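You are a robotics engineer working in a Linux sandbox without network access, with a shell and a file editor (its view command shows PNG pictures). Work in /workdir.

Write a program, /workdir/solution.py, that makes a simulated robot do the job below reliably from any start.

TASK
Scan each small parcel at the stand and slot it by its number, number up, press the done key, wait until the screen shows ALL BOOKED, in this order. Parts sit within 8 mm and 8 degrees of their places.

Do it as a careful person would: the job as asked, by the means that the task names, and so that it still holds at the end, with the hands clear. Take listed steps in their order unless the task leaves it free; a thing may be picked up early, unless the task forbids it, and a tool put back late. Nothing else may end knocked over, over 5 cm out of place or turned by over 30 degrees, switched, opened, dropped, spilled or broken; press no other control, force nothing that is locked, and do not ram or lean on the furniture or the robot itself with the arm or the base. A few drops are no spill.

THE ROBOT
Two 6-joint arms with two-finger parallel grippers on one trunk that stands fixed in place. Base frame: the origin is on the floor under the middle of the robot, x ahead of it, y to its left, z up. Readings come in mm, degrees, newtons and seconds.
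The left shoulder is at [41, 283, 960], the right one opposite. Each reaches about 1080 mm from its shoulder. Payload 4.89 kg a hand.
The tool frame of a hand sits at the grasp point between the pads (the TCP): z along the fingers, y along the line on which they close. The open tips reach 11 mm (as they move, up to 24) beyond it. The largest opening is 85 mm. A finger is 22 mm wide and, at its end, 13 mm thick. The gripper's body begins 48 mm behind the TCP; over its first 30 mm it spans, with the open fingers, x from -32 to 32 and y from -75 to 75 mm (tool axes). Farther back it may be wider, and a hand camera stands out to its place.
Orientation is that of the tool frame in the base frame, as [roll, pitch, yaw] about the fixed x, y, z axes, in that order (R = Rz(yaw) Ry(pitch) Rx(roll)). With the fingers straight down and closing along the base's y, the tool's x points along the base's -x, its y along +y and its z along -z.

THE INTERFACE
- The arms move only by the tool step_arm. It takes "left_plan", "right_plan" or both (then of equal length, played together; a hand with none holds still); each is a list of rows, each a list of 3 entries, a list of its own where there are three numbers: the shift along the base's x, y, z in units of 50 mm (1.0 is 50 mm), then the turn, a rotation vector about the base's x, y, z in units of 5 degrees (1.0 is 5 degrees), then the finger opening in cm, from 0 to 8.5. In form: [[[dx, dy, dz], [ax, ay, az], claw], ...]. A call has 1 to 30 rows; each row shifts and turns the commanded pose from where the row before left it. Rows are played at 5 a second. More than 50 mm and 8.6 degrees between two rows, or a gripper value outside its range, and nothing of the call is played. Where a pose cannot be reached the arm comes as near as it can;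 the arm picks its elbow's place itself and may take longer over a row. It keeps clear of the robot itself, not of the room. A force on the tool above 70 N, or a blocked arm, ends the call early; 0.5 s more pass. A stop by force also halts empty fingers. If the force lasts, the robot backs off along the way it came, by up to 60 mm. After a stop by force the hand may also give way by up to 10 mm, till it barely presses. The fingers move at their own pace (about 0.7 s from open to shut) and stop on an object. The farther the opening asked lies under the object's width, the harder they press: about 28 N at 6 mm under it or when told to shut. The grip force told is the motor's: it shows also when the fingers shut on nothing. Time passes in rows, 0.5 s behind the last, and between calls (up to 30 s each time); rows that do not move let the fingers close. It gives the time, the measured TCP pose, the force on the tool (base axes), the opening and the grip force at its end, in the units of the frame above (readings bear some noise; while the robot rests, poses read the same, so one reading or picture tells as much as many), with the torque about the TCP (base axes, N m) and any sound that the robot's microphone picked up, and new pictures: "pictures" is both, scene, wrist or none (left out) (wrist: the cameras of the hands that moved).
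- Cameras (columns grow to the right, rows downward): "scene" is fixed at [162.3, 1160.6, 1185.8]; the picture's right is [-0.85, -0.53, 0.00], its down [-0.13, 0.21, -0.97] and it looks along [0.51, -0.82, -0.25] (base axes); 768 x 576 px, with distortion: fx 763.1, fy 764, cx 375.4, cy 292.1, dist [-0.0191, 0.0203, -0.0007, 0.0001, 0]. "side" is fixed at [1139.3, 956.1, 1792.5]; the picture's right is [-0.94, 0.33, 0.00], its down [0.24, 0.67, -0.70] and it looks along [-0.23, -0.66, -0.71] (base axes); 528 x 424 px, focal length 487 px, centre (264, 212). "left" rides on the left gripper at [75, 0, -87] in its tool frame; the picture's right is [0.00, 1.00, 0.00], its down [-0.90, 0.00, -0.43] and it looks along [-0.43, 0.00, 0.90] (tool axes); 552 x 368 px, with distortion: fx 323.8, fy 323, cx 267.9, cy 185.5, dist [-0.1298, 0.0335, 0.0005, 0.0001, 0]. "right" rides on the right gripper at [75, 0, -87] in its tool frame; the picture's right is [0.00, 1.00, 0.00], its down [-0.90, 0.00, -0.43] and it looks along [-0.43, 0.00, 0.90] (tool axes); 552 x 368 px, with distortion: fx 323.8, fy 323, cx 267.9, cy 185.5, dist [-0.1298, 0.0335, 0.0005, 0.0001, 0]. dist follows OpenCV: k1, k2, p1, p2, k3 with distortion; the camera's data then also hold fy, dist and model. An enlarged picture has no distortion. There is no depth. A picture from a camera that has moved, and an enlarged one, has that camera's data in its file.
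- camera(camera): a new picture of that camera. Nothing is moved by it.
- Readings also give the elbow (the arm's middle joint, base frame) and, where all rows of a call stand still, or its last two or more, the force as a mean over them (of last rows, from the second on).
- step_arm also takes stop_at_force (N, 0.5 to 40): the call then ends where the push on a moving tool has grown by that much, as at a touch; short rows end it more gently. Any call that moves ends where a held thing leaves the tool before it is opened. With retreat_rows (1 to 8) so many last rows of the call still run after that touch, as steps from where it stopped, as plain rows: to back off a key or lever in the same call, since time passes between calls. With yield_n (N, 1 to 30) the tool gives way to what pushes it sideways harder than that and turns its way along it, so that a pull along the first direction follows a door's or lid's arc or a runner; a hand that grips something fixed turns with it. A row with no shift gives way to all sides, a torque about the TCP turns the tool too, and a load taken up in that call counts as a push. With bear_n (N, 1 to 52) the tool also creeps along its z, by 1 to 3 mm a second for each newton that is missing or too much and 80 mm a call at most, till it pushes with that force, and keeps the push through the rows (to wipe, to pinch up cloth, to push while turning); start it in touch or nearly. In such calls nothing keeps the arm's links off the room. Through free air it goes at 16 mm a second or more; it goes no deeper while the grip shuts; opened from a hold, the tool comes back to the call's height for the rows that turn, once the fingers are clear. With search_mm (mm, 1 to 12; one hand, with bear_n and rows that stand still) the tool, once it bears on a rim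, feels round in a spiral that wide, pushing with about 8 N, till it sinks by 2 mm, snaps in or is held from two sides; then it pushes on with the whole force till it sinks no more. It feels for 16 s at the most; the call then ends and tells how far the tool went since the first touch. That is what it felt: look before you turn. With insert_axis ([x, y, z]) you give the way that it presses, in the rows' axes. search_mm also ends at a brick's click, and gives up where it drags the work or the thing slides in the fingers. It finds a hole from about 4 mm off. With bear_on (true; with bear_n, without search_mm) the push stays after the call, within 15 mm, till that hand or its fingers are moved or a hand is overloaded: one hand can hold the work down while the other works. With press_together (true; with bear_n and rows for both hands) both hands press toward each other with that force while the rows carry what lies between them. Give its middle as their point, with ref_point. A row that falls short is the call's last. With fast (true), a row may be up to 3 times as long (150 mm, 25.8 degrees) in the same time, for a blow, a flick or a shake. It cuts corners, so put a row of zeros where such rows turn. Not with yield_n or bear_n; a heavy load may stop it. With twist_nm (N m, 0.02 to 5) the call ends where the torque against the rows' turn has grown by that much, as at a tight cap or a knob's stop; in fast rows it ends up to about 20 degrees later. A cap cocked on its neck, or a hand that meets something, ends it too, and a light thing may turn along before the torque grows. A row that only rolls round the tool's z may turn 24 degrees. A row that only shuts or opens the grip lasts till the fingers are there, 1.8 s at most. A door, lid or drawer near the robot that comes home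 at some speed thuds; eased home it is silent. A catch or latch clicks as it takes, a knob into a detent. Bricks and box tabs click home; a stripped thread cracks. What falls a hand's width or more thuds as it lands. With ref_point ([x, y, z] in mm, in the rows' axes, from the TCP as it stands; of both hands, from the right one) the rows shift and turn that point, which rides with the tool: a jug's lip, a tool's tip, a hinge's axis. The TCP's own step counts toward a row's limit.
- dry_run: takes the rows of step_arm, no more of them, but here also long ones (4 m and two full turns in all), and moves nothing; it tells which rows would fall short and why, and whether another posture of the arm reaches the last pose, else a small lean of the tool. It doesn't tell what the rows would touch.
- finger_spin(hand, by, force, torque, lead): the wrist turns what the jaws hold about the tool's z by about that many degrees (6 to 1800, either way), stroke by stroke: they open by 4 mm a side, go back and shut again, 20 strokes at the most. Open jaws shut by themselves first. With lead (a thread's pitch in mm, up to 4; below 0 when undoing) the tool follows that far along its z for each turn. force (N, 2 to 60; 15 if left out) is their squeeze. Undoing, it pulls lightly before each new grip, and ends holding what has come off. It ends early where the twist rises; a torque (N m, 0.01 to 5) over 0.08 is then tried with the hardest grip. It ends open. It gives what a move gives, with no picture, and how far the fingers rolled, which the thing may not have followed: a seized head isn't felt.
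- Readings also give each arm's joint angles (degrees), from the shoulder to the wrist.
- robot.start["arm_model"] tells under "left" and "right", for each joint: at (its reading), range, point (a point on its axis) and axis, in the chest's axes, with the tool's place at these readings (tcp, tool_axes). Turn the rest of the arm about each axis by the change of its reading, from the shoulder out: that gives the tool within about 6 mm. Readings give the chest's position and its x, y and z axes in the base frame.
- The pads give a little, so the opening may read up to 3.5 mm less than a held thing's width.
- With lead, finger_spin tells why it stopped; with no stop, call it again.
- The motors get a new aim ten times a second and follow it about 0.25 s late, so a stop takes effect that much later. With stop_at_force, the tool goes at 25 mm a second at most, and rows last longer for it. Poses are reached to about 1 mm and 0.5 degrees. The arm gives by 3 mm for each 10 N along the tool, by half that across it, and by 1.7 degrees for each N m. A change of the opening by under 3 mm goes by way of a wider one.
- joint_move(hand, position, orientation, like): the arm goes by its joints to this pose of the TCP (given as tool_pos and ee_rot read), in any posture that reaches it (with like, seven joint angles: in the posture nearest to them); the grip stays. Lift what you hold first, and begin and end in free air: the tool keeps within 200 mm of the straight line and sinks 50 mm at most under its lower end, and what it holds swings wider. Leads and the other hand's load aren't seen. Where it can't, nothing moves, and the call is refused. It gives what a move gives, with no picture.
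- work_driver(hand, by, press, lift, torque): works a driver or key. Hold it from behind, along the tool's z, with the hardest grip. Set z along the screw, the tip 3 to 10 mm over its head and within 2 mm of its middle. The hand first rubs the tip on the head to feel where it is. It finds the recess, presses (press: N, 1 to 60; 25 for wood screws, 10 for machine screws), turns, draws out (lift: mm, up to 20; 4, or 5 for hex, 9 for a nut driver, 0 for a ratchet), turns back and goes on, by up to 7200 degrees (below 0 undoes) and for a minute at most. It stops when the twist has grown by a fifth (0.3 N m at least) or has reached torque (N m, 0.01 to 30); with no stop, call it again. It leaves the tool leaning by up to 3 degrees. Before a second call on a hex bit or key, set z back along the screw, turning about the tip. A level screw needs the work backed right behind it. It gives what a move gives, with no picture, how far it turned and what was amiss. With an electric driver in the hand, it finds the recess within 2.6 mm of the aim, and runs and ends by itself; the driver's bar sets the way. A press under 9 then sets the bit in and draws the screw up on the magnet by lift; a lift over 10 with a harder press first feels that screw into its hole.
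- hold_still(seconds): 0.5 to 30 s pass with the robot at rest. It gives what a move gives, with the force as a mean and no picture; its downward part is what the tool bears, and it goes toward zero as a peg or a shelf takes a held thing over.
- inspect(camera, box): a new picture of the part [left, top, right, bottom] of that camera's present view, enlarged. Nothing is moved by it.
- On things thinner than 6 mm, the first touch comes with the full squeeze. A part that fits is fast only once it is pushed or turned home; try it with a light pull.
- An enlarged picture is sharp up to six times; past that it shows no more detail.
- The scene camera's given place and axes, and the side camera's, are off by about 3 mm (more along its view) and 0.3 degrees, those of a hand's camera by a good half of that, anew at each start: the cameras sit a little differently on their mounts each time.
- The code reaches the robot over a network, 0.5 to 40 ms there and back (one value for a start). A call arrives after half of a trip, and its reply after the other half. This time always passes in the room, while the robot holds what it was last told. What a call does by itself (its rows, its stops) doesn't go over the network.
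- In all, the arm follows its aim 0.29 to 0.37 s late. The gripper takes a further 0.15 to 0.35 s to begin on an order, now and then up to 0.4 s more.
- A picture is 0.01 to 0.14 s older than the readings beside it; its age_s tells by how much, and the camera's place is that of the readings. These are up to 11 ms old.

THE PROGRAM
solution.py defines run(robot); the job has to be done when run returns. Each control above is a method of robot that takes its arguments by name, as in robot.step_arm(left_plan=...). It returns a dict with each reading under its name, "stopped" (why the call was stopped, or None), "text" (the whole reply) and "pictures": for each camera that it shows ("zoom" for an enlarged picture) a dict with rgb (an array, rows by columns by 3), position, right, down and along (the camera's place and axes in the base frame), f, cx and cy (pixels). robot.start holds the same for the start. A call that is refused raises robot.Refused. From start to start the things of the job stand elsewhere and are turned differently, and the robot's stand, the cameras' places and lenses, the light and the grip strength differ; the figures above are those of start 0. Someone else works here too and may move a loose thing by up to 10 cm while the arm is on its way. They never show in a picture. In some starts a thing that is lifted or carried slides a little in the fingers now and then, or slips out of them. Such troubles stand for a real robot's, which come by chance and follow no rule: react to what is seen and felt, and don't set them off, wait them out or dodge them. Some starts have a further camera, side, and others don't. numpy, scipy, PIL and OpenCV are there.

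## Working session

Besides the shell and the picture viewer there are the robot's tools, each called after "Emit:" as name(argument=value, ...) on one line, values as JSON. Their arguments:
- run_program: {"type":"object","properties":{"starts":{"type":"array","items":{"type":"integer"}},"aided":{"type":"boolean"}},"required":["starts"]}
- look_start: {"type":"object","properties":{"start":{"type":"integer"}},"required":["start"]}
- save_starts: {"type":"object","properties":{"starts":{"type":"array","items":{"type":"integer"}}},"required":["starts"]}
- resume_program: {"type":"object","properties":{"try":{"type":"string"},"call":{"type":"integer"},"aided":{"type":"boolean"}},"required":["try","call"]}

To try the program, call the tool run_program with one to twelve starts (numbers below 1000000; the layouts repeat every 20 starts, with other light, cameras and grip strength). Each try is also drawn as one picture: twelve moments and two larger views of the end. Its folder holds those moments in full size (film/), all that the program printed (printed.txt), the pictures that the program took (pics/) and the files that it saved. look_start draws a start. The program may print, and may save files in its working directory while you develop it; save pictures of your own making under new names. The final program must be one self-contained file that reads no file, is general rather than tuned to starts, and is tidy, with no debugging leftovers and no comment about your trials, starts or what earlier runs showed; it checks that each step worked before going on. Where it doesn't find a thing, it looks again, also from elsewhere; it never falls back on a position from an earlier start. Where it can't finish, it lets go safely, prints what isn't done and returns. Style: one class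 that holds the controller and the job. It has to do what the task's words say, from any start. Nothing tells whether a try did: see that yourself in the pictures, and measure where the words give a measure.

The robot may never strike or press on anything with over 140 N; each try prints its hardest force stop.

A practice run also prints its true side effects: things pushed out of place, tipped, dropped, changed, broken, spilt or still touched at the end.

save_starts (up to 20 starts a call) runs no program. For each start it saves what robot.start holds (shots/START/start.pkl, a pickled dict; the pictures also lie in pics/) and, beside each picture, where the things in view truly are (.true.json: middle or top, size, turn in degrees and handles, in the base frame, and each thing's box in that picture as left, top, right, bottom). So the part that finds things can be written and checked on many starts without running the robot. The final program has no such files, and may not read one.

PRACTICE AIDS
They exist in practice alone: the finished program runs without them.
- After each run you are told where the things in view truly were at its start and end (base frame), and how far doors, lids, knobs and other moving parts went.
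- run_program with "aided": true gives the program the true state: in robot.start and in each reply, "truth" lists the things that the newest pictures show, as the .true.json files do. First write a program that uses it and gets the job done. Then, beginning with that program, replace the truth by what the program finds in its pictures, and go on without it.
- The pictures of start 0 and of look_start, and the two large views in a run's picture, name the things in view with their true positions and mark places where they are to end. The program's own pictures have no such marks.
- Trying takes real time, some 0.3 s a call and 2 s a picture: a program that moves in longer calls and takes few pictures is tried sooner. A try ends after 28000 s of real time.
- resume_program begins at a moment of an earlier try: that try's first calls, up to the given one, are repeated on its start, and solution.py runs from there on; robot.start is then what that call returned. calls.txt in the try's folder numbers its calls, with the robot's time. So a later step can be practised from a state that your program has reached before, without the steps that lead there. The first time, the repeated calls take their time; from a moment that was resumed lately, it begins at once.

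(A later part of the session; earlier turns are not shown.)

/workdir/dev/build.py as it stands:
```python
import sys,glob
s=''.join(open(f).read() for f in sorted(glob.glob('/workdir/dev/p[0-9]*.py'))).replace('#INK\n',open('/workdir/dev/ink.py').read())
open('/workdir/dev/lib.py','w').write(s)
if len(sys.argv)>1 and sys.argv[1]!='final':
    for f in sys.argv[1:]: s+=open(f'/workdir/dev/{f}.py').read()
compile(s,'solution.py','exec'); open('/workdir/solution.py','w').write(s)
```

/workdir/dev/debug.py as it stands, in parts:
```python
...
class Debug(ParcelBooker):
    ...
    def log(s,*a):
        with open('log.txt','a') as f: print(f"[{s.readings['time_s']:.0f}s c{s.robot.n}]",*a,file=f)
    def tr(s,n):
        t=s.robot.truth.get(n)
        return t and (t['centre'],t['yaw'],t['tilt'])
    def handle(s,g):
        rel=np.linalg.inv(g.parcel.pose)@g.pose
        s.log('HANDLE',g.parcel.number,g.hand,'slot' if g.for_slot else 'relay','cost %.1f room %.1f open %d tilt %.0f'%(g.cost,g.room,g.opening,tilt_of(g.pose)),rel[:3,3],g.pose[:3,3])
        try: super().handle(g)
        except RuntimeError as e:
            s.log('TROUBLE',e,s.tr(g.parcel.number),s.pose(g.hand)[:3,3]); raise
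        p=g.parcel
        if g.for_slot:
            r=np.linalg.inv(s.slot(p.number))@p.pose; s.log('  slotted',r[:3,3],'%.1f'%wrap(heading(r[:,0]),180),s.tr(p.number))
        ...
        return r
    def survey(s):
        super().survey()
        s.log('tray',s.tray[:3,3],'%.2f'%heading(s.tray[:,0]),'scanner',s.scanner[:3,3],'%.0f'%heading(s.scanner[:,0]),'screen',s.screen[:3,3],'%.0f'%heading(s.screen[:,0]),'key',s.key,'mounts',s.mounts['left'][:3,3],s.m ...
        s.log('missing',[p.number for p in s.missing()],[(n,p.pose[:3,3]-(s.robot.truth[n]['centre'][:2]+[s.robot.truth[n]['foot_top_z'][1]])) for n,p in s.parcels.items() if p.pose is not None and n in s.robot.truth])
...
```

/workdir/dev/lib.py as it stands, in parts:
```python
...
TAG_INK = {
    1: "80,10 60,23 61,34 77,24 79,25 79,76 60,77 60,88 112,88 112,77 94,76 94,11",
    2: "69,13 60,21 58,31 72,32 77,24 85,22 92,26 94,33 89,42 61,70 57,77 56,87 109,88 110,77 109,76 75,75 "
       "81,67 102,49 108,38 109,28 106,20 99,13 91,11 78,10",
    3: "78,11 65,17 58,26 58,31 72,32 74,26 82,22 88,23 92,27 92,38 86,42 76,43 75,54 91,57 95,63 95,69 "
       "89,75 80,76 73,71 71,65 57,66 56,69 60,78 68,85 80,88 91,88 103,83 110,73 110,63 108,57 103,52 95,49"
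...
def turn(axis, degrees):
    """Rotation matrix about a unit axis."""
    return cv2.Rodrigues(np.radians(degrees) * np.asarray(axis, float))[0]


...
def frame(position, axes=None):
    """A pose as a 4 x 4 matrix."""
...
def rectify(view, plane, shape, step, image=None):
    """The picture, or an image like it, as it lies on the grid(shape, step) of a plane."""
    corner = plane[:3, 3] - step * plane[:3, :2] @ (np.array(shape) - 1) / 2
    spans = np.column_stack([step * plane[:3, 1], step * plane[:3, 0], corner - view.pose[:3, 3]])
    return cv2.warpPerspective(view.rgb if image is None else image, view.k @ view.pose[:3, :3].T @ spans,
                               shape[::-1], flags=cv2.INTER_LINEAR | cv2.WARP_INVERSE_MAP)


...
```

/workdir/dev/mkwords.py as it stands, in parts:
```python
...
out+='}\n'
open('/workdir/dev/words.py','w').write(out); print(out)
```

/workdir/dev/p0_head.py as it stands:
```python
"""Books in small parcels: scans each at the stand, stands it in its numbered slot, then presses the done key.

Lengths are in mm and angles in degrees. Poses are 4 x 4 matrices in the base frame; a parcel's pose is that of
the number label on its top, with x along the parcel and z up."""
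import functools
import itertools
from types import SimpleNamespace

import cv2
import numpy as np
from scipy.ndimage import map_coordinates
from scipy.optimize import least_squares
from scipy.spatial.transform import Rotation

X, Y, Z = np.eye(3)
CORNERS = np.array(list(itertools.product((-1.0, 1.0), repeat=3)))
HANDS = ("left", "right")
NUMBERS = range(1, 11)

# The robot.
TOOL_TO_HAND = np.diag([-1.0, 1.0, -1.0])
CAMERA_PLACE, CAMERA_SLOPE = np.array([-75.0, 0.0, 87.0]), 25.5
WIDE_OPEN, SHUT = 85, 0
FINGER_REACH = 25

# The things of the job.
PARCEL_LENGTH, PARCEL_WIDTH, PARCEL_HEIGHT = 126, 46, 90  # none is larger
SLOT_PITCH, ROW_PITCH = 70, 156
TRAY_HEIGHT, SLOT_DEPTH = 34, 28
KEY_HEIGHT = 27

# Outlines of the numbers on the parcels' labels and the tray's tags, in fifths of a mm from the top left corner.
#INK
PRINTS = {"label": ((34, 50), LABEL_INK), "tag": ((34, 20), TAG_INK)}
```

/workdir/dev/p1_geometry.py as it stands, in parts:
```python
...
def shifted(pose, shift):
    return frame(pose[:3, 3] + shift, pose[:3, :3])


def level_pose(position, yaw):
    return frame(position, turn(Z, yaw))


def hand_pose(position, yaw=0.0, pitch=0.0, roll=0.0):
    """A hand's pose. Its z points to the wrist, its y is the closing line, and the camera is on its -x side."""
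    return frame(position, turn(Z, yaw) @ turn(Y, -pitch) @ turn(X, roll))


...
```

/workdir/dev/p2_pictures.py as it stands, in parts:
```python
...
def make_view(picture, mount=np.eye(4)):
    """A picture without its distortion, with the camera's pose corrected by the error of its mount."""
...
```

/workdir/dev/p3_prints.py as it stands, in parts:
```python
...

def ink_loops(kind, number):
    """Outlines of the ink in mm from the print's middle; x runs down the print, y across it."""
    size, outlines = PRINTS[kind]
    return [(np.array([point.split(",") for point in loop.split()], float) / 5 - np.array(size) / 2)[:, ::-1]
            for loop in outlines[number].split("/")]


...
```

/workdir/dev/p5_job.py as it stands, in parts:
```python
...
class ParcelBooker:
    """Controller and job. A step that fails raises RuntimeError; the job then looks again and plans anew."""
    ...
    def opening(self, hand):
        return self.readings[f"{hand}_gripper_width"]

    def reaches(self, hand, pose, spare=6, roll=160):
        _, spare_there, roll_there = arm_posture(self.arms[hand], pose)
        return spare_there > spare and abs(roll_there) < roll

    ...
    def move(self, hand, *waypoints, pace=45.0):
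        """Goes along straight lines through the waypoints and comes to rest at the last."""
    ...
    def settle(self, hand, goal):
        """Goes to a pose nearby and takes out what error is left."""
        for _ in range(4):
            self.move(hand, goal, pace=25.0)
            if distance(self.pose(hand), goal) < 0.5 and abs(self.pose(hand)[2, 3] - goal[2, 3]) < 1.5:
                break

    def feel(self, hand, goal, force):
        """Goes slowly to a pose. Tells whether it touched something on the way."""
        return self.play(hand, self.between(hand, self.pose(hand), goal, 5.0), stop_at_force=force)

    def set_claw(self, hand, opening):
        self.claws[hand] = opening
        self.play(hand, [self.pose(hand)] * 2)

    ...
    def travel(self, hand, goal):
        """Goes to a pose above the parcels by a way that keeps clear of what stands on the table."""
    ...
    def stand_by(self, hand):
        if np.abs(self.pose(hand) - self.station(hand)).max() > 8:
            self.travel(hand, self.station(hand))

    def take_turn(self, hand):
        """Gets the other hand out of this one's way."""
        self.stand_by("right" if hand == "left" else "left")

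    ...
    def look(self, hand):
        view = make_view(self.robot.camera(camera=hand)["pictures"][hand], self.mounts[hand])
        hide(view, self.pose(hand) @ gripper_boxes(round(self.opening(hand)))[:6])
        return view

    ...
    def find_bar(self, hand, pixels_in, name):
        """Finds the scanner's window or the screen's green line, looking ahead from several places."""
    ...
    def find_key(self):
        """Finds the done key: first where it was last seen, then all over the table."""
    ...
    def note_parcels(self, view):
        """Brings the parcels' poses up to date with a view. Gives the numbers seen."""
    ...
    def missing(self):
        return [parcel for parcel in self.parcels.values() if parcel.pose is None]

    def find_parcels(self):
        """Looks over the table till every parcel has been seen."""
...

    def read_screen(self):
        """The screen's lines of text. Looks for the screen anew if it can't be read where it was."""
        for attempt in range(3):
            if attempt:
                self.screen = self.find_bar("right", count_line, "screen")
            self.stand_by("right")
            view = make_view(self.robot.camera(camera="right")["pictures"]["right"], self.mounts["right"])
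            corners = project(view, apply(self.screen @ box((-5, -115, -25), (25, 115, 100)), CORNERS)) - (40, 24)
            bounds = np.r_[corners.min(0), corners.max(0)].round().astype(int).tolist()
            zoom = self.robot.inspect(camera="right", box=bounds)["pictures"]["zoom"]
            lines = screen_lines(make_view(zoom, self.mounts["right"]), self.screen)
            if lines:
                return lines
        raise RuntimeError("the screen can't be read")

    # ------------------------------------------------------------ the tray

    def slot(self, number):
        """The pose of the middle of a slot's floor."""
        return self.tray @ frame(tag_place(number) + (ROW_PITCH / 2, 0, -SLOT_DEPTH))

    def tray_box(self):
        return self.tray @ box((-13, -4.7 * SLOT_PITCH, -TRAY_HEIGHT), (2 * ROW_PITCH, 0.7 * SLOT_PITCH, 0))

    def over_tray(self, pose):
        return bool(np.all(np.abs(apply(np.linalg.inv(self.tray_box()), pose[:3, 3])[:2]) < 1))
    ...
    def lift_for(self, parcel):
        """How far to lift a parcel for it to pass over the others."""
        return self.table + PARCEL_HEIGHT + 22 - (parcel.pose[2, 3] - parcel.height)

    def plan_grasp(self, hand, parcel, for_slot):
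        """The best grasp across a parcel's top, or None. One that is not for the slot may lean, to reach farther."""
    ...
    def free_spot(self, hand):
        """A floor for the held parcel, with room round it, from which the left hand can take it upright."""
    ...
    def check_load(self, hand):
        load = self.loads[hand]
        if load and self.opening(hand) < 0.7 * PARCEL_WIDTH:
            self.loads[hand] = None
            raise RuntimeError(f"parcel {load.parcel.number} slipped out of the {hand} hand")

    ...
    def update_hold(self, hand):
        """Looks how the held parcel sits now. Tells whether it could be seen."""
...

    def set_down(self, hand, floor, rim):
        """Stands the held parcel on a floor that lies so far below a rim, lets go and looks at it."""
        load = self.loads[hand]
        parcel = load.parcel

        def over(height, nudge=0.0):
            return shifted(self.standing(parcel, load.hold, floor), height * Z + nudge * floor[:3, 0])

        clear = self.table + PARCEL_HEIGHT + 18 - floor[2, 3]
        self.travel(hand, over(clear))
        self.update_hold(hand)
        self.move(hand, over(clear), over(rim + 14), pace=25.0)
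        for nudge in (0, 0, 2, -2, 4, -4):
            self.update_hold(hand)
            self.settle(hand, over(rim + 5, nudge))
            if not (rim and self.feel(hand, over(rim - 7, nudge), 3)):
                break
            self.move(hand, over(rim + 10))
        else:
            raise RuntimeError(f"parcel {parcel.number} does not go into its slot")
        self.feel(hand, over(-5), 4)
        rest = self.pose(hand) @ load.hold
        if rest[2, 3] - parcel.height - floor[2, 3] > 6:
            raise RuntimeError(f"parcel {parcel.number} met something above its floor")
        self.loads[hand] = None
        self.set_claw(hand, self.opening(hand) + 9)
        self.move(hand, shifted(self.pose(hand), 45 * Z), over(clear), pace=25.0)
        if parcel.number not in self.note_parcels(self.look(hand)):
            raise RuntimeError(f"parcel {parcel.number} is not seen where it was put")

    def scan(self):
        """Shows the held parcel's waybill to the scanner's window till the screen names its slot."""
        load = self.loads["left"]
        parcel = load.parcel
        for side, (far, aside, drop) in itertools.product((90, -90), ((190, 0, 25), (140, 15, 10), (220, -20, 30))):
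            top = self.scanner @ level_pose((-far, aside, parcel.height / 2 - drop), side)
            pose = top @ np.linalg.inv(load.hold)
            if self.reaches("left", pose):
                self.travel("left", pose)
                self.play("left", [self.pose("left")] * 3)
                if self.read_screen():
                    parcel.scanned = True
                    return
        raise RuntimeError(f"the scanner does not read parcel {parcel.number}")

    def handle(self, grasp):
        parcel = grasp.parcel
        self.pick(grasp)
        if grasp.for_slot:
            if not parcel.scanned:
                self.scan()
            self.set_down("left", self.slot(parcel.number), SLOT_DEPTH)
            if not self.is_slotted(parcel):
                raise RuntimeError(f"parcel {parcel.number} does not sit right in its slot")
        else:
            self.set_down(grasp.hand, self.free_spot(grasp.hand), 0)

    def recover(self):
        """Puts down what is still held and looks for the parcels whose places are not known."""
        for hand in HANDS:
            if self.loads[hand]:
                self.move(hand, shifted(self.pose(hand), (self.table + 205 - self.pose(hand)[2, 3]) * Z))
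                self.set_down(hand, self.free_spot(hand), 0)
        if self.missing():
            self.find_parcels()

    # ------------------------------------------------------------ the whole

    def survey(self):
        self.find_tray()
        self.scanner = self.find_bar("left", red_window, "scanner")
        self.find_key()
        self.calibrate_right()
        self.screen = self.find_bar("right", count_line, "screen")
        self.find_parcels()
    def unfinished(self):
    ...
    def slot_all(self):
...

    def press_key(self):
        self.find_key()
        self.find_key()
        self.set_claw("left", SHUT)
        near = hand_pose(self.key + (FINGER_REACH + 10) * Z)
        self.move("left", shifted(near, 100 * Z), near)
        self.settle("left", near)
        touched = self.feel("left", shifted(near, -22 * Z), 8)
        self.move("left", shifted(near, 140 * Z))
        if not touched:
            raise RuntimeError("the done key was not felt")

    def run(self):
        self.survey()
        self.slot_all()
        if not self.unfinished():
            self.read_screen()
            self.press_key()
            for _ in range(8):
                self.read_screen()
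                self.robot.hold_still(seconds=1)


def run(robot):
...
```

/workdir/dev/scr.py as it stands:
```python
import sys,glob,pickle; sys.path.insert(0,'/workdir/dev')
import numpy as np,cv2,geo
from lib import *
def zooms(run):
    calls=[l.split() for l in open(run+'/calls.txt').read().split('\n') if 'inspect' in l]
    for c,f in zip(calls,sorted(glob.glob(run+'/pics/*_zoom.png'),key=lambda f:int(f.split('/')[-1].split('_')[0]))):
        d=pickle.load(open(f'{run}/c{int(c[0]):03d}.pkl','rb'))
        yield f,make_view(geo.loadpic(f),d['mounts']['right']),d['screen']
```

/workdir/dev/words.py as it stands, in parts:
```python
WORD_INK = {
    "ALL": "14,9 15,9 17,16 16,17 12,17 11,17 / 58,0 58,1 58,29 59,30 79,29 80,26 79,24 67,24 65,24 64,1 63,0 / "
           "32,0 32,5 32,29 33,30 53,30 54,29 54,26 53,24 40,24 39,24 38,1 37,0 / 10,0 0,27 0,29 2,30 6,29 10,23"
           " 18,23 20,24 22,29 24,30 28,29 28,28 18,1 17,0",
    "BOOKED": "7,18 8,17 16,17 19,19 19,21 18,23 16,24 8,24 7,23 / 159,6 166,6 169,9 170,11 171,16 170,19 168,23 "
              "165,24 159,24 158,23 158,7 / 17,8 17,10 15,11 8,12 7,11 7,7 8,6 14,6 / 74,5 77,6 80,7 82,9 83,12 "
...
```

View /workdir/pics/z2.png

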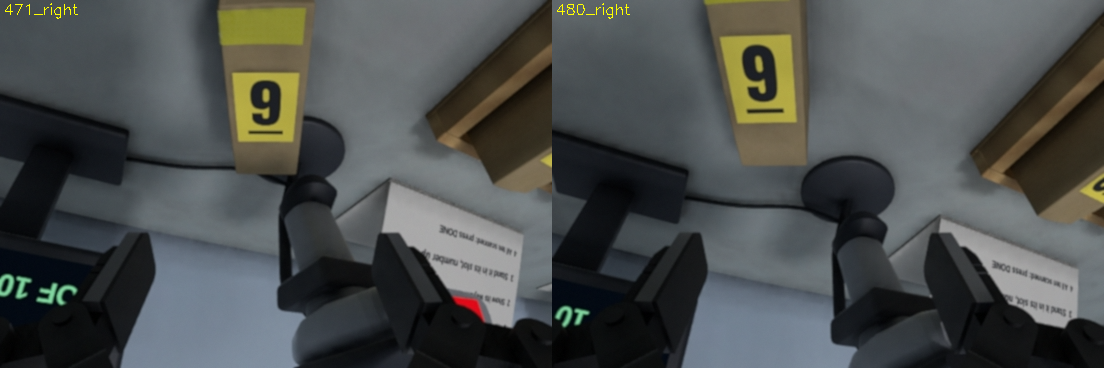

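```bash
cd /workdir; python3 - <<'E'
import re
s=open('dev/words.py').read()
s=re.sub(r'    "SCANNED":.*?",\n(?=    "SLOT")','',s,flags=re.S)
open('dev/words.py','w').write(s)
b=open('dev/build.py').read().replace("open('/workdir/dev/ink.py').read())","open('/workdir/dev/ink.py').read()).replace('#WORDS\\n',open('/workdir/dev/words.py').read())")
open('dev/build.py','w').write(b)
h=open('dev/p0_head.py').read().replace('''"tag": ((34, 20), TAG_INK)}
''','''"tag": ((34, 20), TAG_INK)}

# Outlines of the words that matter on the screen. Its numbers are in the type of the tags.
#WORDS
''').replace("KEY_HEIGHT = 27\n","KEY_HEIGHT = 27\nSCREEN_LEAN = 18\n")
open('dev/p0_head.py','w').write(h)
p=open('dev/p3_prints.py').read().replace('''def ink_loops(kind, number):
    """Outlines of the ink in mm from the print's middle; x runs down the print, y across it."""
    size, outlines = PRINTS[kind]
    return [(np.array([point.split(",") for point in loop.split()], float) / 5 - np.array(size) / 2)[:, ::-1]
            for loop in outlines[number].split("/")]
''','''def loops_of(outline):
    return [np.array([point.split(",") for point in loop.split()], np.int32) for loop in outline.split("/")]


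def ink_loops(kind, number):
    """Outlines of the ink in mm from the print's middle; x runs down the print, y across it."""
    size, outlines = PRINTS[kind]
    return [(loop / 5 - np.array(size) / 2)[:, ::-1] for loop in loops_of(outlines[number])]
''')
open('dev/p3_prints.py','w').write(p)
E
cat > dev/p4_screen.py <<'E'
# ---------------------------------------------------------------- the screen

@functools.lru_cache(None)
def word_shape(word):
    """A word or number as the screen writes it, cut to its ink."""
    loops = [4 * loop for loop in loops_of({**TAG_INK, **WORD_INK}[word])]
    left, top, width, height = cv2.boundingRect(np.vstack(loops))
    return cv2.fillPoly(np.zeros((height, width), np.float32), loops, 1.0, offset=(-left, -top))


def read_word(ink):
    """The known word or number that this patch of ink shows, or None."""
    scores = {None: 0.75}
    for word in (*TAG_INK, *WORD_INK):
        shape = word_shape(word)
        aspect = shape.shape[1] / shape.shape[0]
        if 0.75 < ink.shape[1] / ink.shape[0] / aspect < 1.33:
            small = [cv2.GaussianBlur(cv2.resize(image, (round(20 * aspect), 20), interpolation=cv2.INTER_AREA),
                                      (0, 0), 0.8).ravel() for image in (ink, shape)]
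            scores[word] = np.corrcoef(small)[0, 1]
    return max(scores, key=scores.get)


def screen_text(view, screen):
    """The words of the screen's message and its count of scans, or None if the view doesn't show them."""
    face = screen @ frame(0, turn(Y, SCREEN_LEAN)) @ frame(35 * Z, -np.eye(3)[::-1])
    green = rectify(view, face, (300, 500), 0.5)[..., 1]
    ink = cv2.morphologyEx(green, cv2.MORPH_TOPHAT, np.ones((21, 21)))
    letters = (ink > 0.55 * cv2.dilate(ink, np.ones((15, 15)))) & (ink > 0.6 * green) & (ink > 40)
    words = cv2.connectedComponentsWithStats(cv2.morphologyEx(np.uint8(letters), cv2.MORPH_CLOSE, np.ones((1, 9))))[2]
    message, count = [], []
    for left, top, width, height, _ in sorted(words[1:].tolist()):
        for line, row in ((message, 130), (count, 220)):
            if 18 < height < 55 and abs(top + height / 2 - row) < 35:
                line.append(read_word(ink[top:top + height, left:left + width]))
    if not message or count[-2:-1] != [len(NUMBERS)]:
        return None
    return SimpleNamespace(message=message, count=count[0])


E
python3 dev/build.py debug; python3 - <<'E'
import sys; sys.path.insert(0,'/workdir/dev')
from scr import *
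import lib
orig=lib.read_word
rng=np.random.default_rng(0)
for f,v,s in list(zooms('runs/008_start0'))[:13]:
    print(f[-12:],screen_text(v,s))
    bad=0
    ref=screen_text(v,s)
    rgb=v.rgb
    for k in range(30):
        v.rgb=(cv2.GaussianBlur(rgb,(0,0),rng.uniform(.1,2.))*rng.uniform(.5,1.3)+rng.normal(0,4,rgb.shape)).clip(0,255).astype(np.float32)
        t=screen_text(v,s@frame(rng.normal(0,4,3),turn(Z,rng.normal(0,2))))
        if t!=ref: bad+=1; print('   ',t)
E
```

```text
073_zoom.png namespace(message=[None, None, 'SLOT', 2], count=1)
    None
    namespace(message=[None, None, None, None, 2], count=1)
    namespace(message=[None, None, None, None, 2], count=1)
    None
    namespace(message=[None, None, None, None, 2], count=1)
    None
    namespace(message=[None, None, None, None, 2], count=1)
    namespace(message=[None, None, None, None, 2], count=1)
    namespace(message=[None, None, None, None, 2], count=1)
105_zoom.png namespace(message=[None, 'SLOT', 10], count=2)
    namespace(message=[None, None, 'SLOT', 10], count=2)
    namespace(message=[None, None, 'SLOT', 10], count=2)
    namespace(message=[None, None, 'SLOT', 10], count=2)
    namespace(message=[None, None, 'SLOT', 10], count=2)
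    namespace(message=[None, None, 'SLOT', 10], count=2)
    namespace(message=[None, None, 'SLOT', 10], count=2)
    namespace(message=[None, None, 'SLOT', 10], count=2)
    namespace(message=[None, None, 'SLOT', 10], count=2)
    namespace(message=[None, None, 'SLOT', 10], count=2)
    namespace(message=[None, None, 'SLOT', 10], count=2)
    namespace(message=[None, None, 'SLOT', 10], count=2)
    namespace(message=[None, None, 'SLOT', 10], count=2)
    namespace(message=[None, None, 'SLOT', 10], count=2)
    namespace(message=[None, None, 'SLOT', 10], count=2)
    namespace(message=[None, None, 'SLOT', 10], count=2)
    namespace(message=[None, None, 'SLOT', 10], count=2)
    namespace(message=[None, None, 'SLOT', 10], count=2)
    namespace(message=[None, None, 'SLOT', 10], count=2)
    namespace(message=[None, None, 'SLOT', 10], count=2)
    namespace(message=[None, None, 'SLOT', 10], count=2)
133_zoom.png namespace(message=[None, 'SLOT', 7], count=3)
    namespace(message=[None, None, None, None, 7], count=3)
    None
    namespace(message=[None, None, 'SLOT', 7], count=3)
    namespace(message=[None, None, 'SLOT', 7], count=3)
189_zoom.png namespace(message=[None, 'SLOT', 5], count=4)
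    namespace(message=[None, None, 'SLOT', 5], count=4)
    namespace(message=[None, None, 'SLOT', 5], count=4)
    namespace(message=[None, None, 'SLOT', 5], count=4)
    namespace(message=[None, None, 'SLOT', 5], count=4)
    namespace(message=[None, None, 'SLOT', 5], count=4)
    namespace(message=[None, None, 'SLOT', 5], count=4)
    namespace(message=[None, None, 'SLOT', 5], count=4)
    namespace(message=[None, None, 'SLOT', 5], count=4)
    namespace(message=[None, None, 'SLOT', 5], count=4)
    namespace(message=[None, None, 'SLOT', 5], count=4)
    namespace(message=[None, None, 'SLOT', 5], count=4)
    namespace(message=[None, None, 'SLOT', 5], count=4)
    namespace(message=[None, None, 'SLOT', 5], count=4)
    namespace(message=[None, None, 'SLOT', 5], count=4)
    namespace(message=[None, None, 'SLOT', 5], count=4)
    namespace(message=[None, None, 'SLOT', 5], count=4)
    namespace(message=[None, None, 'SLOT', 5], count=4)
    namespace(message=[None, None, 'SLOT', 5], count=4)
    namespace(message=[None, None, 'SLOT', 5], count=4)
247_zoom.png namespace(message=[None, None, 'SLOT', 5], count=4)
    namespace(message=[None, 'SLOT', 5], count=4)
    namespace(message=[None, 'SLOT', 5], count=4)
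    namespace(message=[None, 'SLOT', 5], count=4)
    namespace(message=[None, 'SLOT', 5], count=4)
    namespace(message=[None, None, None, None, 5], count=4)
    namespace(message=[None, None, None, 5], count=4)
    namespace(message=[None, 'SLOT', 5], count=4)
    namespace(message=[None, 'SLOT', 5], count=4)
    namespace(message=[None, None, None, None, 5], count=4)
302_zoom.png namespace(message=[None, 'SLOT', 6], count=6)
349_zoom.png namespace(message=[None, 'SLOT', 6], count=6)
    namespace(message=[None, 'SLOT', 6], count=None)
402_zoom.png namespace(message=[None, 7, None, 'SLOT', 8], count=8)
    namespace(message=[None, 7, None, None, None, 8], count=8)
    namespace(message=[None, 7, None, None, None, 8], count=8)
    namespace(message=[None, 7, None, None, None, 8], count=8)
    namespace(message=[None, 7, None, None, None, 8], count=8)
    namespace(message=[None, 7, None, None, None, 8], count=8)
    namespace(message=[None, 7, None, None, None, 8], count=8)
455_zoom.png namespace(message=[None, 7, None, 'SLOT', 8], count=8)
    namespace(message=[None, 7, None, None, None, 8], count=8)
    namespace(message=[None, 7, None, None, None, 8], count=8)
    namespace(message=[None, 7, None, None, None, 8], count=8)
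    namespace(message=[None, 7, None, None, None, 8], count=None)
520_zoom.png namespace(message=[None, None, 'SLOT', 9], count=10)
    namespace(message=[None, None, None, None, 9], count=10)
    namespace(message=[None, None, None, None, 9], count=10)
    namespace(message=[None, None, None, None, 9], count=10)
    namespace(message=[None, None, None, None, 9], count=10)
    namespace(message=[None, None, None, None, 9], count=10)
533_zoom.png namespace(message=[None, None, 'SLOT', 9], count=10)
    namespace(message=[None, None, None, None, 9], count=10)
    namespace(message=[None, None, None, None, 9], count=10)
    namespace(message=[None, None, None, None, 9], count=10)
    namespace(message=[None, None, None, None, 9], count=10)
    namespace(message=[None, None, None, None, 9], count=10)
547_zoom.png namespace(message=['ALL', 'BOOKED'], count=10)
550_zoom.png namespace(message=['ALL', 'BOOKED'], count=10)
```

```bash
cd /workdir; python3 - <<'E'
s=open('dev/p4_screen.py').read()
i=s.index('def screen_text')
s=s[:i]+'''def read_line(ink, letters):
    """The words that these letters make, each given by its left, top, right and bottom."""
    words = []
    for left, top, right, bottom in sorted(letters):
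        if words and left - words[-1][2] < 0.3 * (bottom - top):
            last = words.pop()
            left, top, right, bottom = last[0], min(top, last[1]), max(right, last[2]), max(bottom, last[3])
        words.append((left, top, right, bottom))
    return [read_word(ink[top:bottom, left:right]) for left, top, right, bottom in words]


def screen_text(view, screen):
    """The words of the screen's message and its count of scans, or None if the view doesn't show them."""
    face = screen @ frame(0, turn(Y, SCREEN_LEAN)) @ frame(35 * Z, -np.eye(3)[::-1])
    green = rectify(view, face, (300, 500), 0.5)[..., 1]
    ink = cv2.morphologyEx(green, cv2.MORPH_TOPHAT, np.ones((21, 21)))
    lit = (ink > 0.55 * cv2.dilate(ink, np.ones((15, 15)))) & (ink > 0.6 * green) & (ink > 40)
    patches = cv2.connectedComponentsWithStats(np.uint8(lit))[2][1:].tolist()
    message, count = (read_line(ink, [(left, top, left + width, top + height) for left, top, width, height, _ in patches
                                      if 18 < height < 55 and abs(top + height / 2 - row) < 38]) for row in (130, 220))
    if not message or count[-2:-1] != [len(NUMBERS)]:
        return None
    return SimpleNamespace(message=message, count=count[0])


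'''
open('dev/p4_screen.py','w').write(s)
E
python3 dev/build.py debug; python3 - <<'E'
import sys; sys.path.insert(0,'/workdir/dev')
from scr import *
rng=np.random.default_rng(0)
for f,v,s in list(zooms('runs/008_start0'))[:13]:
    print(f[-12:],screen_text(v,s))
    ref=screen_text(v,s)
    rgb=v.rgb
    for k in range(30):
        b,g,d,a=rng.uniform(.1,2.),rng.uniform(.5,1.3),rng.normal(0,4,3),rng.normal(0,2)
        v.rgb=(cv2.GaussianBlur(rgb,(0,0),b)*g+rng.normal(0,4,rgb.shape)).clip(0,255).astype(np.float32)
        t=screen_text(v,s@frame(d,turn(Z,a)))
        if not t or t.message[-2:]!=ref.message[-2:] or t.count!=ref.count: print('   ',t,round(b,1),round(g,1),d.round(),round(a,1))
E
```

```text
073_zoom.png namespace(message=[None, None, 'SLOT', 2], count=1)
105_zoom.png namespace(message=[None, None, 'SLOT', 10], count=2)
133_zoom.png namespace(message=[5, None, 'SLOT', 7], count=3)
189_zoom.png namespace(message=[None, None, 'SLOT', 5], count=4)
247_zoom.png namespace(message=[None, None, 'SLOT', 5], count=4)
302_zoom.png namespace(message=[None, None, 'SLOT', 6], count=6)
349_zoom.png namespace(message=[None, None, 'SLOT', 6], count=6)
402_zoom.png namespace(message=[None, None, 'SLOT', 8], count=8)
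455_zoom.png namespace(message=[None, None, 'SLOT', 8], count=8)
    namespace(message=[None, None, 'SLOT', 8], count=None) 1.9 1.1 [-5. -0. -2.] -2.5
520_zoom.png namespace(message=[None, None, 'SLOT', 9], count=10)
533_zoom.png namespace(message=[None, None, 'SLOT', 9], count=10)
547_zoom.png namespace(message=['ALL', 'BOOKED'], count=10)
550_zoom.png namespace(message=['ALL', 'BOOKED'], count=10)
```

```bash
cd /workdir; python3 - <<'E'
s=open('dev/p5_job.py').read()
def swap(name,new,nxt):
    global s
    i=s.index(f'    def {name}('); j=s.index(nxt,i+10)
    s=s[:i]+new+s[j:]
swap('read_screen','''    def read_screen(self):
        """What the screen says. Looks for the screen anew if it can't be read where it was."""
        lens = self.robot.start["pictures"]["right"]
        bounds = [round(lens[middle] + side * part * lens["f"]) for side in (-1, 1)
                  for middle, part in (("cx", 0.33), ("cy", 0.26))]
        for attempt in range(4):
            if attempt > 1:
                self.screen = self.find_bar("right", count_line, "screen")
            self.stand_by("right")
            zoom = self.robot.inspect(camera="right", box=bounds)["pictures"]["zoom"]
            text = screen_text(make_view(zoom, self.mounts["right"]), self.screen)
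            if text:
                return text
        raise RuntimeError("the screen can't be read")

    def screen_comes_to(self, words, seconds):
        """Tells whether the screen's message comes to end in these words within so many seconds."""
        for _ in range(seconds):
            self.readings.update(self.robot.hold_still(seconds=1))
            self.check_load("left")
            if self.read_screen().message[-len(words):] == words:
                return True
        return False

''','    # ------------------------------------------------------------ the tray')
swap('pick','''    def hover(self, grasp):
        """The pose over a grasp at which the fingers just clear any parcel."""
        return shifted(grasp.pose, (self.table + PARCEL_HEIGHT + FINGER_REACH + 8 - grasp.pose[2, 3]) * Z)

    def approach(self, grasp):
        """Brings the hand over a parcel, following it if it was moved. Gives the grasp as planned from there."""
        hand, parcel = grasp.hand, grasp.parcel
        self.take_turn(hand)
        for _ in range(4):
            self.claws[hand] = max(grasp.opening, 60)
            self.travel(hand, self.hover(grasp))
            if parcel.number not in self.note_parcels(self.look(hand)):
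                self.move(hand, shifted(self.pose(hand), 110 * Z))
                if parcel.number not in self.note_parcels(self.look(hand)):
                    parcel.pose = None
                    raise RuntimeError(f"parcel {parcel.number} is not where it was")
            grasp = self.plan_grasp(hand, parcel, grasp.for_slot)
            if grasp is None:
                raise RuntimeError(f"parcel {parcel.number} can't be taken that way any more")
            change = np.abs(self.hover(grasp) - self.pose(hand))
            if change[:3, 3].max() < 14 and change[:3, :3].max() < 0.2:
                return grasp
        raise RuntimeError(f"parcel {parcel.number} keeps moving")

    def pick(self, grasp):
        """Takes a parcel and lifts it."""
        hand, parcel = grasp.hand, grasp.parcel
        grasp = self.approach(grasp)
        parcel.failed.append(grasp.style)
        self.claws[hand] = grasp.opening
        self.settle(hand, self.hover(grasp))
        for goal in (shifted(grasp.pose, 18 * Z), grasp.pose):
            if self.feel(hand, goal, 4):
                self.move(hand, shifted(self.pose(hand), 15 * Z), self.hover(grasp))
                raise RuntimeError(f"a finger met something on its way down to parcel {parcel.number}")
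        self.set_claw(hand, SHUT)
        hold = np.linalg.inv(self.pose(hand)) @ parcel.pose
        if not PARCEL_WIDTH - 9 < self.opening(hand) < PARCEL_WIDTH + 3:
            self.set_claw(hand, grasp.opening)
            self.move(hand, self.hover(grasp))
            raise RuntimeError(f"the fingers did not close on the sides of parcel {parcel.number}")
        above = shifted(self.pose(hand), self.lift_for(parcel) * Z)
        self.loads[hand] = SimpleNamespace(parcel=parcel, hold=hold)
        parcel.pose = None
        self.move(hand, shifted(self.pose(hand), 15 * Z), above, pace=25.0)
        self.update_hold(hand)
        parcel.failed.clear()

''','    def set_down(')
swap('scan','''    def scan(self):
        """Shows the held parcel's waybill to the scanner's window till the screen names its slot."""
        load = self.loads["left"]
        parcel = load.parcel
        for side, (far, aside, drop) in itertools.product((90, -90), ((150, 0, 20), (200, 15, 30), (120, -15, 5))):
            top = self.scanner @ level_pose((-far, aside, parcel.height / 2 - drop), side)
            pose = top @ np.linalg.inv(load.hold)
            if self.reaches("left", pose):
                self.travel("left", pose)
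                if self.screen_comes_to(["SLOT", parcel.number], 4):
                    parcel.scanned = True
                    return
        raise RuntimeError(f"the scanner does not read parcel {parcel.number}")

''','    def handle(')
swap('recover','''    def recover(self):
        """Puts down what is still held and looks for the parcels whose places are not known."""
        for hand in HANDS:
            self.move(hand, shifted(self.pose(hand), max(0, self.table + 205 - self.pose(hand)[2, 3]) * Z))
            if self.loads[hand]:
                self.set_down(hand, self.free_spot(hand), 0)
            self.set_claw(hand, WIDE_OPEN)
        if self.missing():
            self.find_parcels()

''','    # ------------------------------------------------------------ the whole')
i=s.index('    def press_key(')
s=s[:i]+'''    def press_key(self):
        self.find_key()
        self.set_claw("left", SHUT)
        near = hand_pose(self.key + (FINGER_REACH + 10) * Z)
        self.move("left", shifted(near, 100 * Z), near)
        self.settle("left", near)
        touched = self.feel("left", shifted(near, -22 * Z), 8)
        self.move("left", shifted(near, 140 * Z))
        if not touched:
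            raise RuntimeError("the done key was not felt")

    def run(self):
        self.survey()
        self.slot_all()
        if not self.unfinished():
            self.read_screen()
            self.press_key()
            print(self.screen_comes_to(["ALL", "BOOKED"], 20))


def run(robot):
    ParcelBooker(robot).run()
'''
open('dev/p5_job.py','w').write(s)
d=open('dev/debug.py').read()
d=d.replace("    def survey(s):","""    def read_screen(s):
        t=super().read_screen(); s.log('  screen',t.message[-2:],t.count); return t
    def approach(s,g):
        old=g.parcel.pose; g=super().approach(g); d=(g.parcel.pose-old)[:3,3]
        t=s.robot.truth.get(g.parcel.number)
        s.log('  approach: update',d,'error',t and g.parcel.pose[:3,3]-(t['centre'][:2]+[t['foot_top_z'][1]]),'room %.1f open %d'%(g.room,g.opening)); return g
    def survey(s):""")
d=d.replace("            s.log('TROUBLE',e,s.tr(g.parcel.number),s.pose(g.hand)[:3,3]); raise","            s.log('TROUBLE',e,s.tr(g.parcel.number),s.pose(g.hand)[:3,3])\n            if 'slipped' in str(e): s.robot.camera(camera='scene'); s.log('STOP',s.tr(g.parcel.number)); raise SystemError\n            raise")
open('dev/debug.py','w').write(d)
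E
python3 dev/build.py debug
```

```text
(no output)
```

Emit:
run_program(starts=[1,2,3,9,14,18], aided=true)

```text
start 1: the program ran to its end; ended at 692 s after 505 calls; force stops 0; side effects: none; picture: runs/009_start1/film.png
truly, at the start (base frame, mm): small parcel middle [710.0, -38.0, 776.0], turned -7.0 degrees; small parcel middle [678.0, -131.0, 783.0], turned 173.0 degrees; small parcel middle [667.0, -207.0, 780.0], turned 180.0 degrees; small parcel middle [731.0, -281.0, 777.0], turned -180.0 degrees; small parcel middle [682.0, -383.0, 784.0], turned 42.0 degrees; small parcel middle [858.0, -8.0, 781.0], turned 104.0 degrees; small parcel middle [882.0, -137.0, 778.0], turned 179.0 degrees; small parcel middle [947.0, -202.0, 785.0], turned -3.0 degrees; small parcel middle [878.0, -285.0, 782.0], turned 171.0 degrees; small parcel middle [957.0, -397.0, 779.0], turned 26.0 degrees; done key middle [723.0, 60.0, 764.0], slid to -0.0 (shut 0.0, open 3.0); arrivals screen middle [1125.0, -170.0, 870.0], turned -90.0 degrees
truly, at the end (base frame, mm): small parcel middle [872.0, 397.0, 782.0], turned 0.0 degrees; small parcel middle [717.0, 397.0, 789.0], turned 180.0 degrees; small parcel middle [872.0, 188.0, 786.0], turned 180.0 degrees; small parcel middle [716.0, 187.0, 783.0], turned -180.0 degrees; small parcel middle [715.0, 327.0, 790.0], turned 0.0 degrees; small parcel middle [858.0, -8.0, 781.0], turned 104.0 degrees; small parcel middle [718.0, 468.0, 784.0], turned 180.0 degrees; small parcel middle [776.0, -75.0, 785.0], turned 0.0 degrees; small parcel middle [715.0, 257.0, 788.0], turned 180.0 degrees; small parcel middle [872.0, 328.0, 785.0], turned 0.0 degrees; done key middle [723.0, 60.0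, 764.0], slid to -0.0 (shut 0.0, open 3.0); arrivals screen middle [1125.0, -170.0, 870.0], turned -90.0 degrees
truly, parts that move: done key slides from 0 (shut) to 3 (open) mm: -0 at the start, -0 to -0 on the way, -0 at the end
the scanner does not read parcel 9; looking again
CRASH

start 2: the program ran to its end; ended at 694 s after 467 calls; force stops 0; side effects: none; picture: runs/009_start2/film.png
truly, at the start (base frame, mm): small parcel middle [664.0, -25.0, 776.0], turned 68.0 degrees; small parcel middle [750.0, -129.0, 783.0], turned 174.0 degrees; small parcel middle [715.0, -228.0, 780.0], turned 179.0 degrees; small parcel middle [706.0, -291.0, 777.0], turned -180.0 degrees; small parcel middle [693.0, -368.0, 784.0], turned 162.0 degrees; small parcel middle [865.0, 56.0, 781.0], turned -123.0 degrees; small parcel middle [960.0, -52.0, 778.0], turned 179.0 degrees; small parcel middle [873.0, -213.0, 785.0], turned 178.0 degrees; small parcel middle [863.0, -289.0, 782.0], turned 179.0 degrees; small parcel middle [849.0, -352.0, 779.0], turned -176.0 degrees; done key middle [723.0, 60.0, 764.0], slid to -0.0 (shut 0.0, open 3.0); arrivals screen middle [1125.0, -170.0, 870.0], turned -90.0 degrees
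truly, at the end (base frame, mm): small parcel middle [872.0, 400.0, 782.0], turned 0.0 degrees; small parcel middle [716.0, 398.0, 789.0], turned 180.0 degrees; small parcel middle [872.0, 188.0, 786.0], turned 180.0 degrees; small parcel middle [716.0, 188.0, 783.0], turned -180.0 degrees; small parcel middle [715.0, 328.0, 790.0], turned 180.0 degrees; small parcel middle [872.0, 258.0, 787.0], turned -180.0 degrees; small parcel middle [717.0, 470.0, 784.0], turned 180.0 degrees; small parcel middle [871.0, 469.0, 791.0], turned 180.0 degrees; small parcel middle [716.0, 258.0, 788.0], turned 180.0 degrees; small parcel middle [872.0, 329.0, 785.0], turned 180.0 degrees; done key middle [723.0, 60.0, 764.0], slid to -0.0 (shut 0.0, open 3.0); arrivals screen middle [1125.0, -170.0, 870.0], turned -90.0 degrees
truly, parts that move: done key slides from 0 (shut) to 3 (open) mm: -0 at the start, -0 to 2.5 on the way, -0 at the end
True

start 3: the program ran to its end; ended at 734 s after 504 calls; force stops 0; side effects: none; picture: runs/009_start3/film.png
truly, at the start (base frame, mm): small parcel middle [750.0, -146.0, 776.0], turned 98.0 degrees; small parcel middle [641.0, -117.0, 783.0], turned -83.0 degrees; small parcel middle [715.0, -264.0, 780.0], turned 178.0 degrees; small parcel middle [685.0, -349.0, 777.0], turned -173.0 degrees; small parcel middle [712.0, -435.0, 784.0], turned -1.0 degrees; small parcel middle [846.0, -51.0, 781.0], turned -75.0 degrees; small parcel middle [965.0, -142.0, 778.0], turned 100.0 degrees; small parcel middle [870.0, -269.0, 785.0], turned -7.0 degrees; small parcel middle [849.0, -367.0, 782.0], turned -177.0 degrees; small parcel middle [990.0, -443.0, 779.0], turned -24.0 degrees; done key middle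 [723.0, 10.0, 764.0], slid to -0.0 (shut 0.0, open 3.0); arrivals screen middle [1125.0, -220.0, 870.0], turned -90.0 degrees
truly, at the end (base frame, mm): small parcel middle [872.0, 349.0, 782.0], turned 180.0 degrees; small parcel middle [717.0, 347.0, 789.0], turned 0.0 degrees; small parcel middle [873.0, 138.0, 786.0], turned 180.0 degrees; small parcel middle [717.0, 138.0, 783.0], turned 180.0 degrees; small parcel middle [716.0, 278.0, 790.0], turned 0.0 degrees; small parcel middle [872.0, 209.0, 787.0], turned 0.0 degrees; small parcel middle [716.0, 417.0, 784.0], turned 0.0 degrees; small parcel middle [874.0, 420.0, 791.0], turned 0.0 degrees; small parcel middle [715.0, 207.0, 788.0], turned 180.0 degrees; small parcel middle [873.0, 278.0, 785.0], turned 0.0 degrees; done key middle [723.0, 10.0, 764.0], slid to -0.0 (shut 0.0, open 3.0); arrivals screen middle [1125.0, -220.0, 870.0], turned -90.0 degrees; track roller middle [735.0, 566.0, 766.0], turned -90.0 degrees; track roller middle [735.0, 622.0, 766.0], turned -90.0 degrees; thumb nut middle [938.0, 640.0, 749.0], turned 180.0 degrees; roller holder middle [735.0, 650.0, 755.0], turned -90.0 degrees
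truly, parts that move: done key slides from 0 (shut) to 3 (open) mm: -0 at the start, -0 to -0 on the way, -0 at the end
CRASH

start 9: the program ran to its end; ended at 130 s after 82 calls; force stops 0; side effects: none; picture: runs/009_start9/film.png
truly, at the start (base frame, mm): small parcel middle [826.0, 134.0, 776.0], turned 78.0 degrees; small parcel middle [686.0, 50.0, 783.0], turned 171.0 degrees; small parcel middle [709.0, -115.0, 780.0], turned -172.0 degrees; small parcel middle [703.0, -238.0, 777.0], turned 175.0 degrees; small parcel middle [725.0, -306.0, 784.0], turned 178.0 degrees; small parcel middle [961.0, 58.0, 781.0], turned 144.0 degrees; small parcel middle [860.0, -31.0, 778.0], turned 180.0 degrees; small parcel middle [856.0, -101.0, 785.0], turned -177.0 degrees; small parcel middle [1016.0, -167.0, 782.0], turned -38.0 degrees; small parcel middle [883.0, -298.0, 779.0], turned 20.0 degrees; done key middle [723.0, 160.0, 764.0], slid to -0.0 (shut 0.0, open 3.0); arrivals screen middle [1125.0, -70.0, 870.0], turned -90.0 degrees
truly, at the end (base frame, mm): small parcel middle [826.0, 134.0, 776.0], turned 78.0 degrees; small parcel middle [717.0, 497.0, 789.0], turned 180.0 degrees; small parcel middle [708.0, -115.0, 780.0], turned -171.0 degrees; small parcel middle [703.0, -238.0, 777.0], turned 175.0 degrees; small parcel middle [725.0, -306.0, 784.0], turned 178.0 degrees; small parcel middle [961.0, 58.0, 781.0], turned 144.0 degrees; small parcel middle [860.0, -31.0, 778.0], turned 180.0 degrees; small parcel middle [856.0, -101.0, 785.0], turned -177.0 degrees; small parcel middle [1016.0, -167.0, 782.0], turned -38.0 degrees; small parcel middle [883.0, -298.0, 779.0], turned 20.0 degrees; done key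 middle [723.0, 160.0, 764.0], slid to -0.0 (shut 0.0, open 3.0); arrivals screen middle [1125.0, -70.0, 870.0], turned -90.0 degrees
truly, parts that move: done key slides from 0 (shut) to 3 (open) mm: -0 at the start, -0 to -0 on the way, -0 at the end
CRASH

start 14: the program ran to its end; ended at 717 s after 493 calls; force stops 0; side effects: none; picture: runs/009_start14/film.png
truly, at the start (base frame, mm): small parcel middle [706.0, -81.0, 776.0], turned 171.0 degrees; small parcel middle [675.0, -181.0, 783.0], turned -179.0 degrees; small parcel middle [700.0, -254.0, 780.0], turned -175.0 degrees; small parcel middle [683.0, -325.0, 777.0], turned -178.0 degrees; small parcel middle [688.0, -444.0, 784.0], turned -48.0 degrees; small parcel middle [875.0, -41.0, 781.0], turned 39.0 degrees; small parcel middle [876.0, -186.0, 778.0], turned 179.0 degrees; small parcel middle [836.0, -253.0, 785.0], turned -178.0 degrees; small parcel middle [842.0, -374.0, 782.0], turned 162.0 degrees; small parcel middle [995.0, -382.0, 779.0], turned 49.0 degrees; done key middle [723.0, 10.0, 764.0], slid to -0.0 (shut 0.0, open 3.0); arrivals screen middle [1125.0, -220.0, 870.0], turned -90.0 degrees
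truly, at the end (base frame, mm): small parcel middle [872.0, 347.0, 782.0], turned -180.0 degrees; small parcel middle [717.0, 348.0, 789.0], turned 180.0 degrees; small parcel middle [872.0, 137.0, 786.0], turned -180.0 degrees; small parcel middle [717.0, 138.0, 783.0], turned -180.0 degrees; small parcel middle [716.0, 278.0, 790.0], turned 0.0 degrees; small parcel middle [872.0, 207.0, 787.0], turned 0.0 degrees; small parcel middle [717.0, 417.0, 784.0], turned 180.0 degrees; small parcel middle [873.0, 418.0, 791.0], turned -180.0 degrees; small parcel middle [716.0, 209.0, 788.0], turned -180.0 degrees; small parcel middle [873.0, 278.0, 785.0], turned 0.0 degrees; done key middle [723.0, 10.0, 764.0], slid to -0.0 (shut 0.0, open 3.0); arrivals screen middle [1125.0, -220.0, 870.0], turned -90.0 degrees
truly, parts that move: done key slides from 0 (shut) to 3 (open) mm: -0 at the start, -0 to 2.6 on the way, -0 at the end
True

start 18: the program ran to its end; ended at 741 s after 544 calls; force stops 0; side effects: none; picture: runs/009_start18/film.png
truly, at the start (base frame, mm): small parcel middle [685.0, -94.0, 776.0], turned 9.0 degrees; small parcel middle [791.0, -186.0, 783.0], turned -152.0 degrees; small parcel middle [710.0, -301.0, 780.0], turned -177.0 degrees; small parcel middle [697.0, -367.0, 777.0], turned 180.0 degrees; small parcel middle [708.0, -457.0, 784.0], turned 165.0 degrees; small parcel middle [856.0, 4.0, 781.0], turned 126.0 degrees; small parcel middle [976.0, -105.0, 778.0], turned -178.0 degrees; small parcel middle [873.0, -278.0, 785.0], turned 0.0 degrees; small parcel middle [903.0, -352.0, 782.0], turned -174.0 degrees; small parcel middle [943.0, -425.0, 779.0], turned -176.0 degrees; done key middle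 [723.0, 10.0, 764.0], slid to -0.0 (shut 0.0, open 3.0); arrivals screen middle [1125.0, -220.0, 870.0], turned -90.0 degrees
truly, at the end (base frame, mm): small parcel middle [870.0, 348.0, 782.0], turned 0.0 degrees; small parcel middle [714.0, 347.0, 789.0], turned 180.0 degrees; small parcel middle [872.0, 137.0, 786.0], turned -180.0 degrees; small parcel middle [715.0, 137.0, 783.0], turned 180.0 degrees; small parcel middle [715.0, 279.0, 790.0], turned 180.0 degrees; small parcel middle [870.0, 208.0, 787.0], turned -180.0 degrees; small parcel middle [714.0, 417.0, 784.0], turned 180.0 degrees; small parcel middle [869.0, 419.0, 791.0], turned 0.0 degrees; small parcel middle [715.0, 208.0, 788.0], turned -180.0 degrees; small parcel middle [872.0, 279.0, 785.0], turned -180.0 degrees; done key middle [723.0, 10.0, 764.0], slid to -0.0 (shut 0.0, open 3.0); arrivals screen middle [1125.0, -220.0, 870.0], turned -90.0 degrees
truly, parts that move: done key slides from 0 (shut) to 3 (open) mm: -0 at the start, -0 to 2.5 on the way, -0 at the end
True
```

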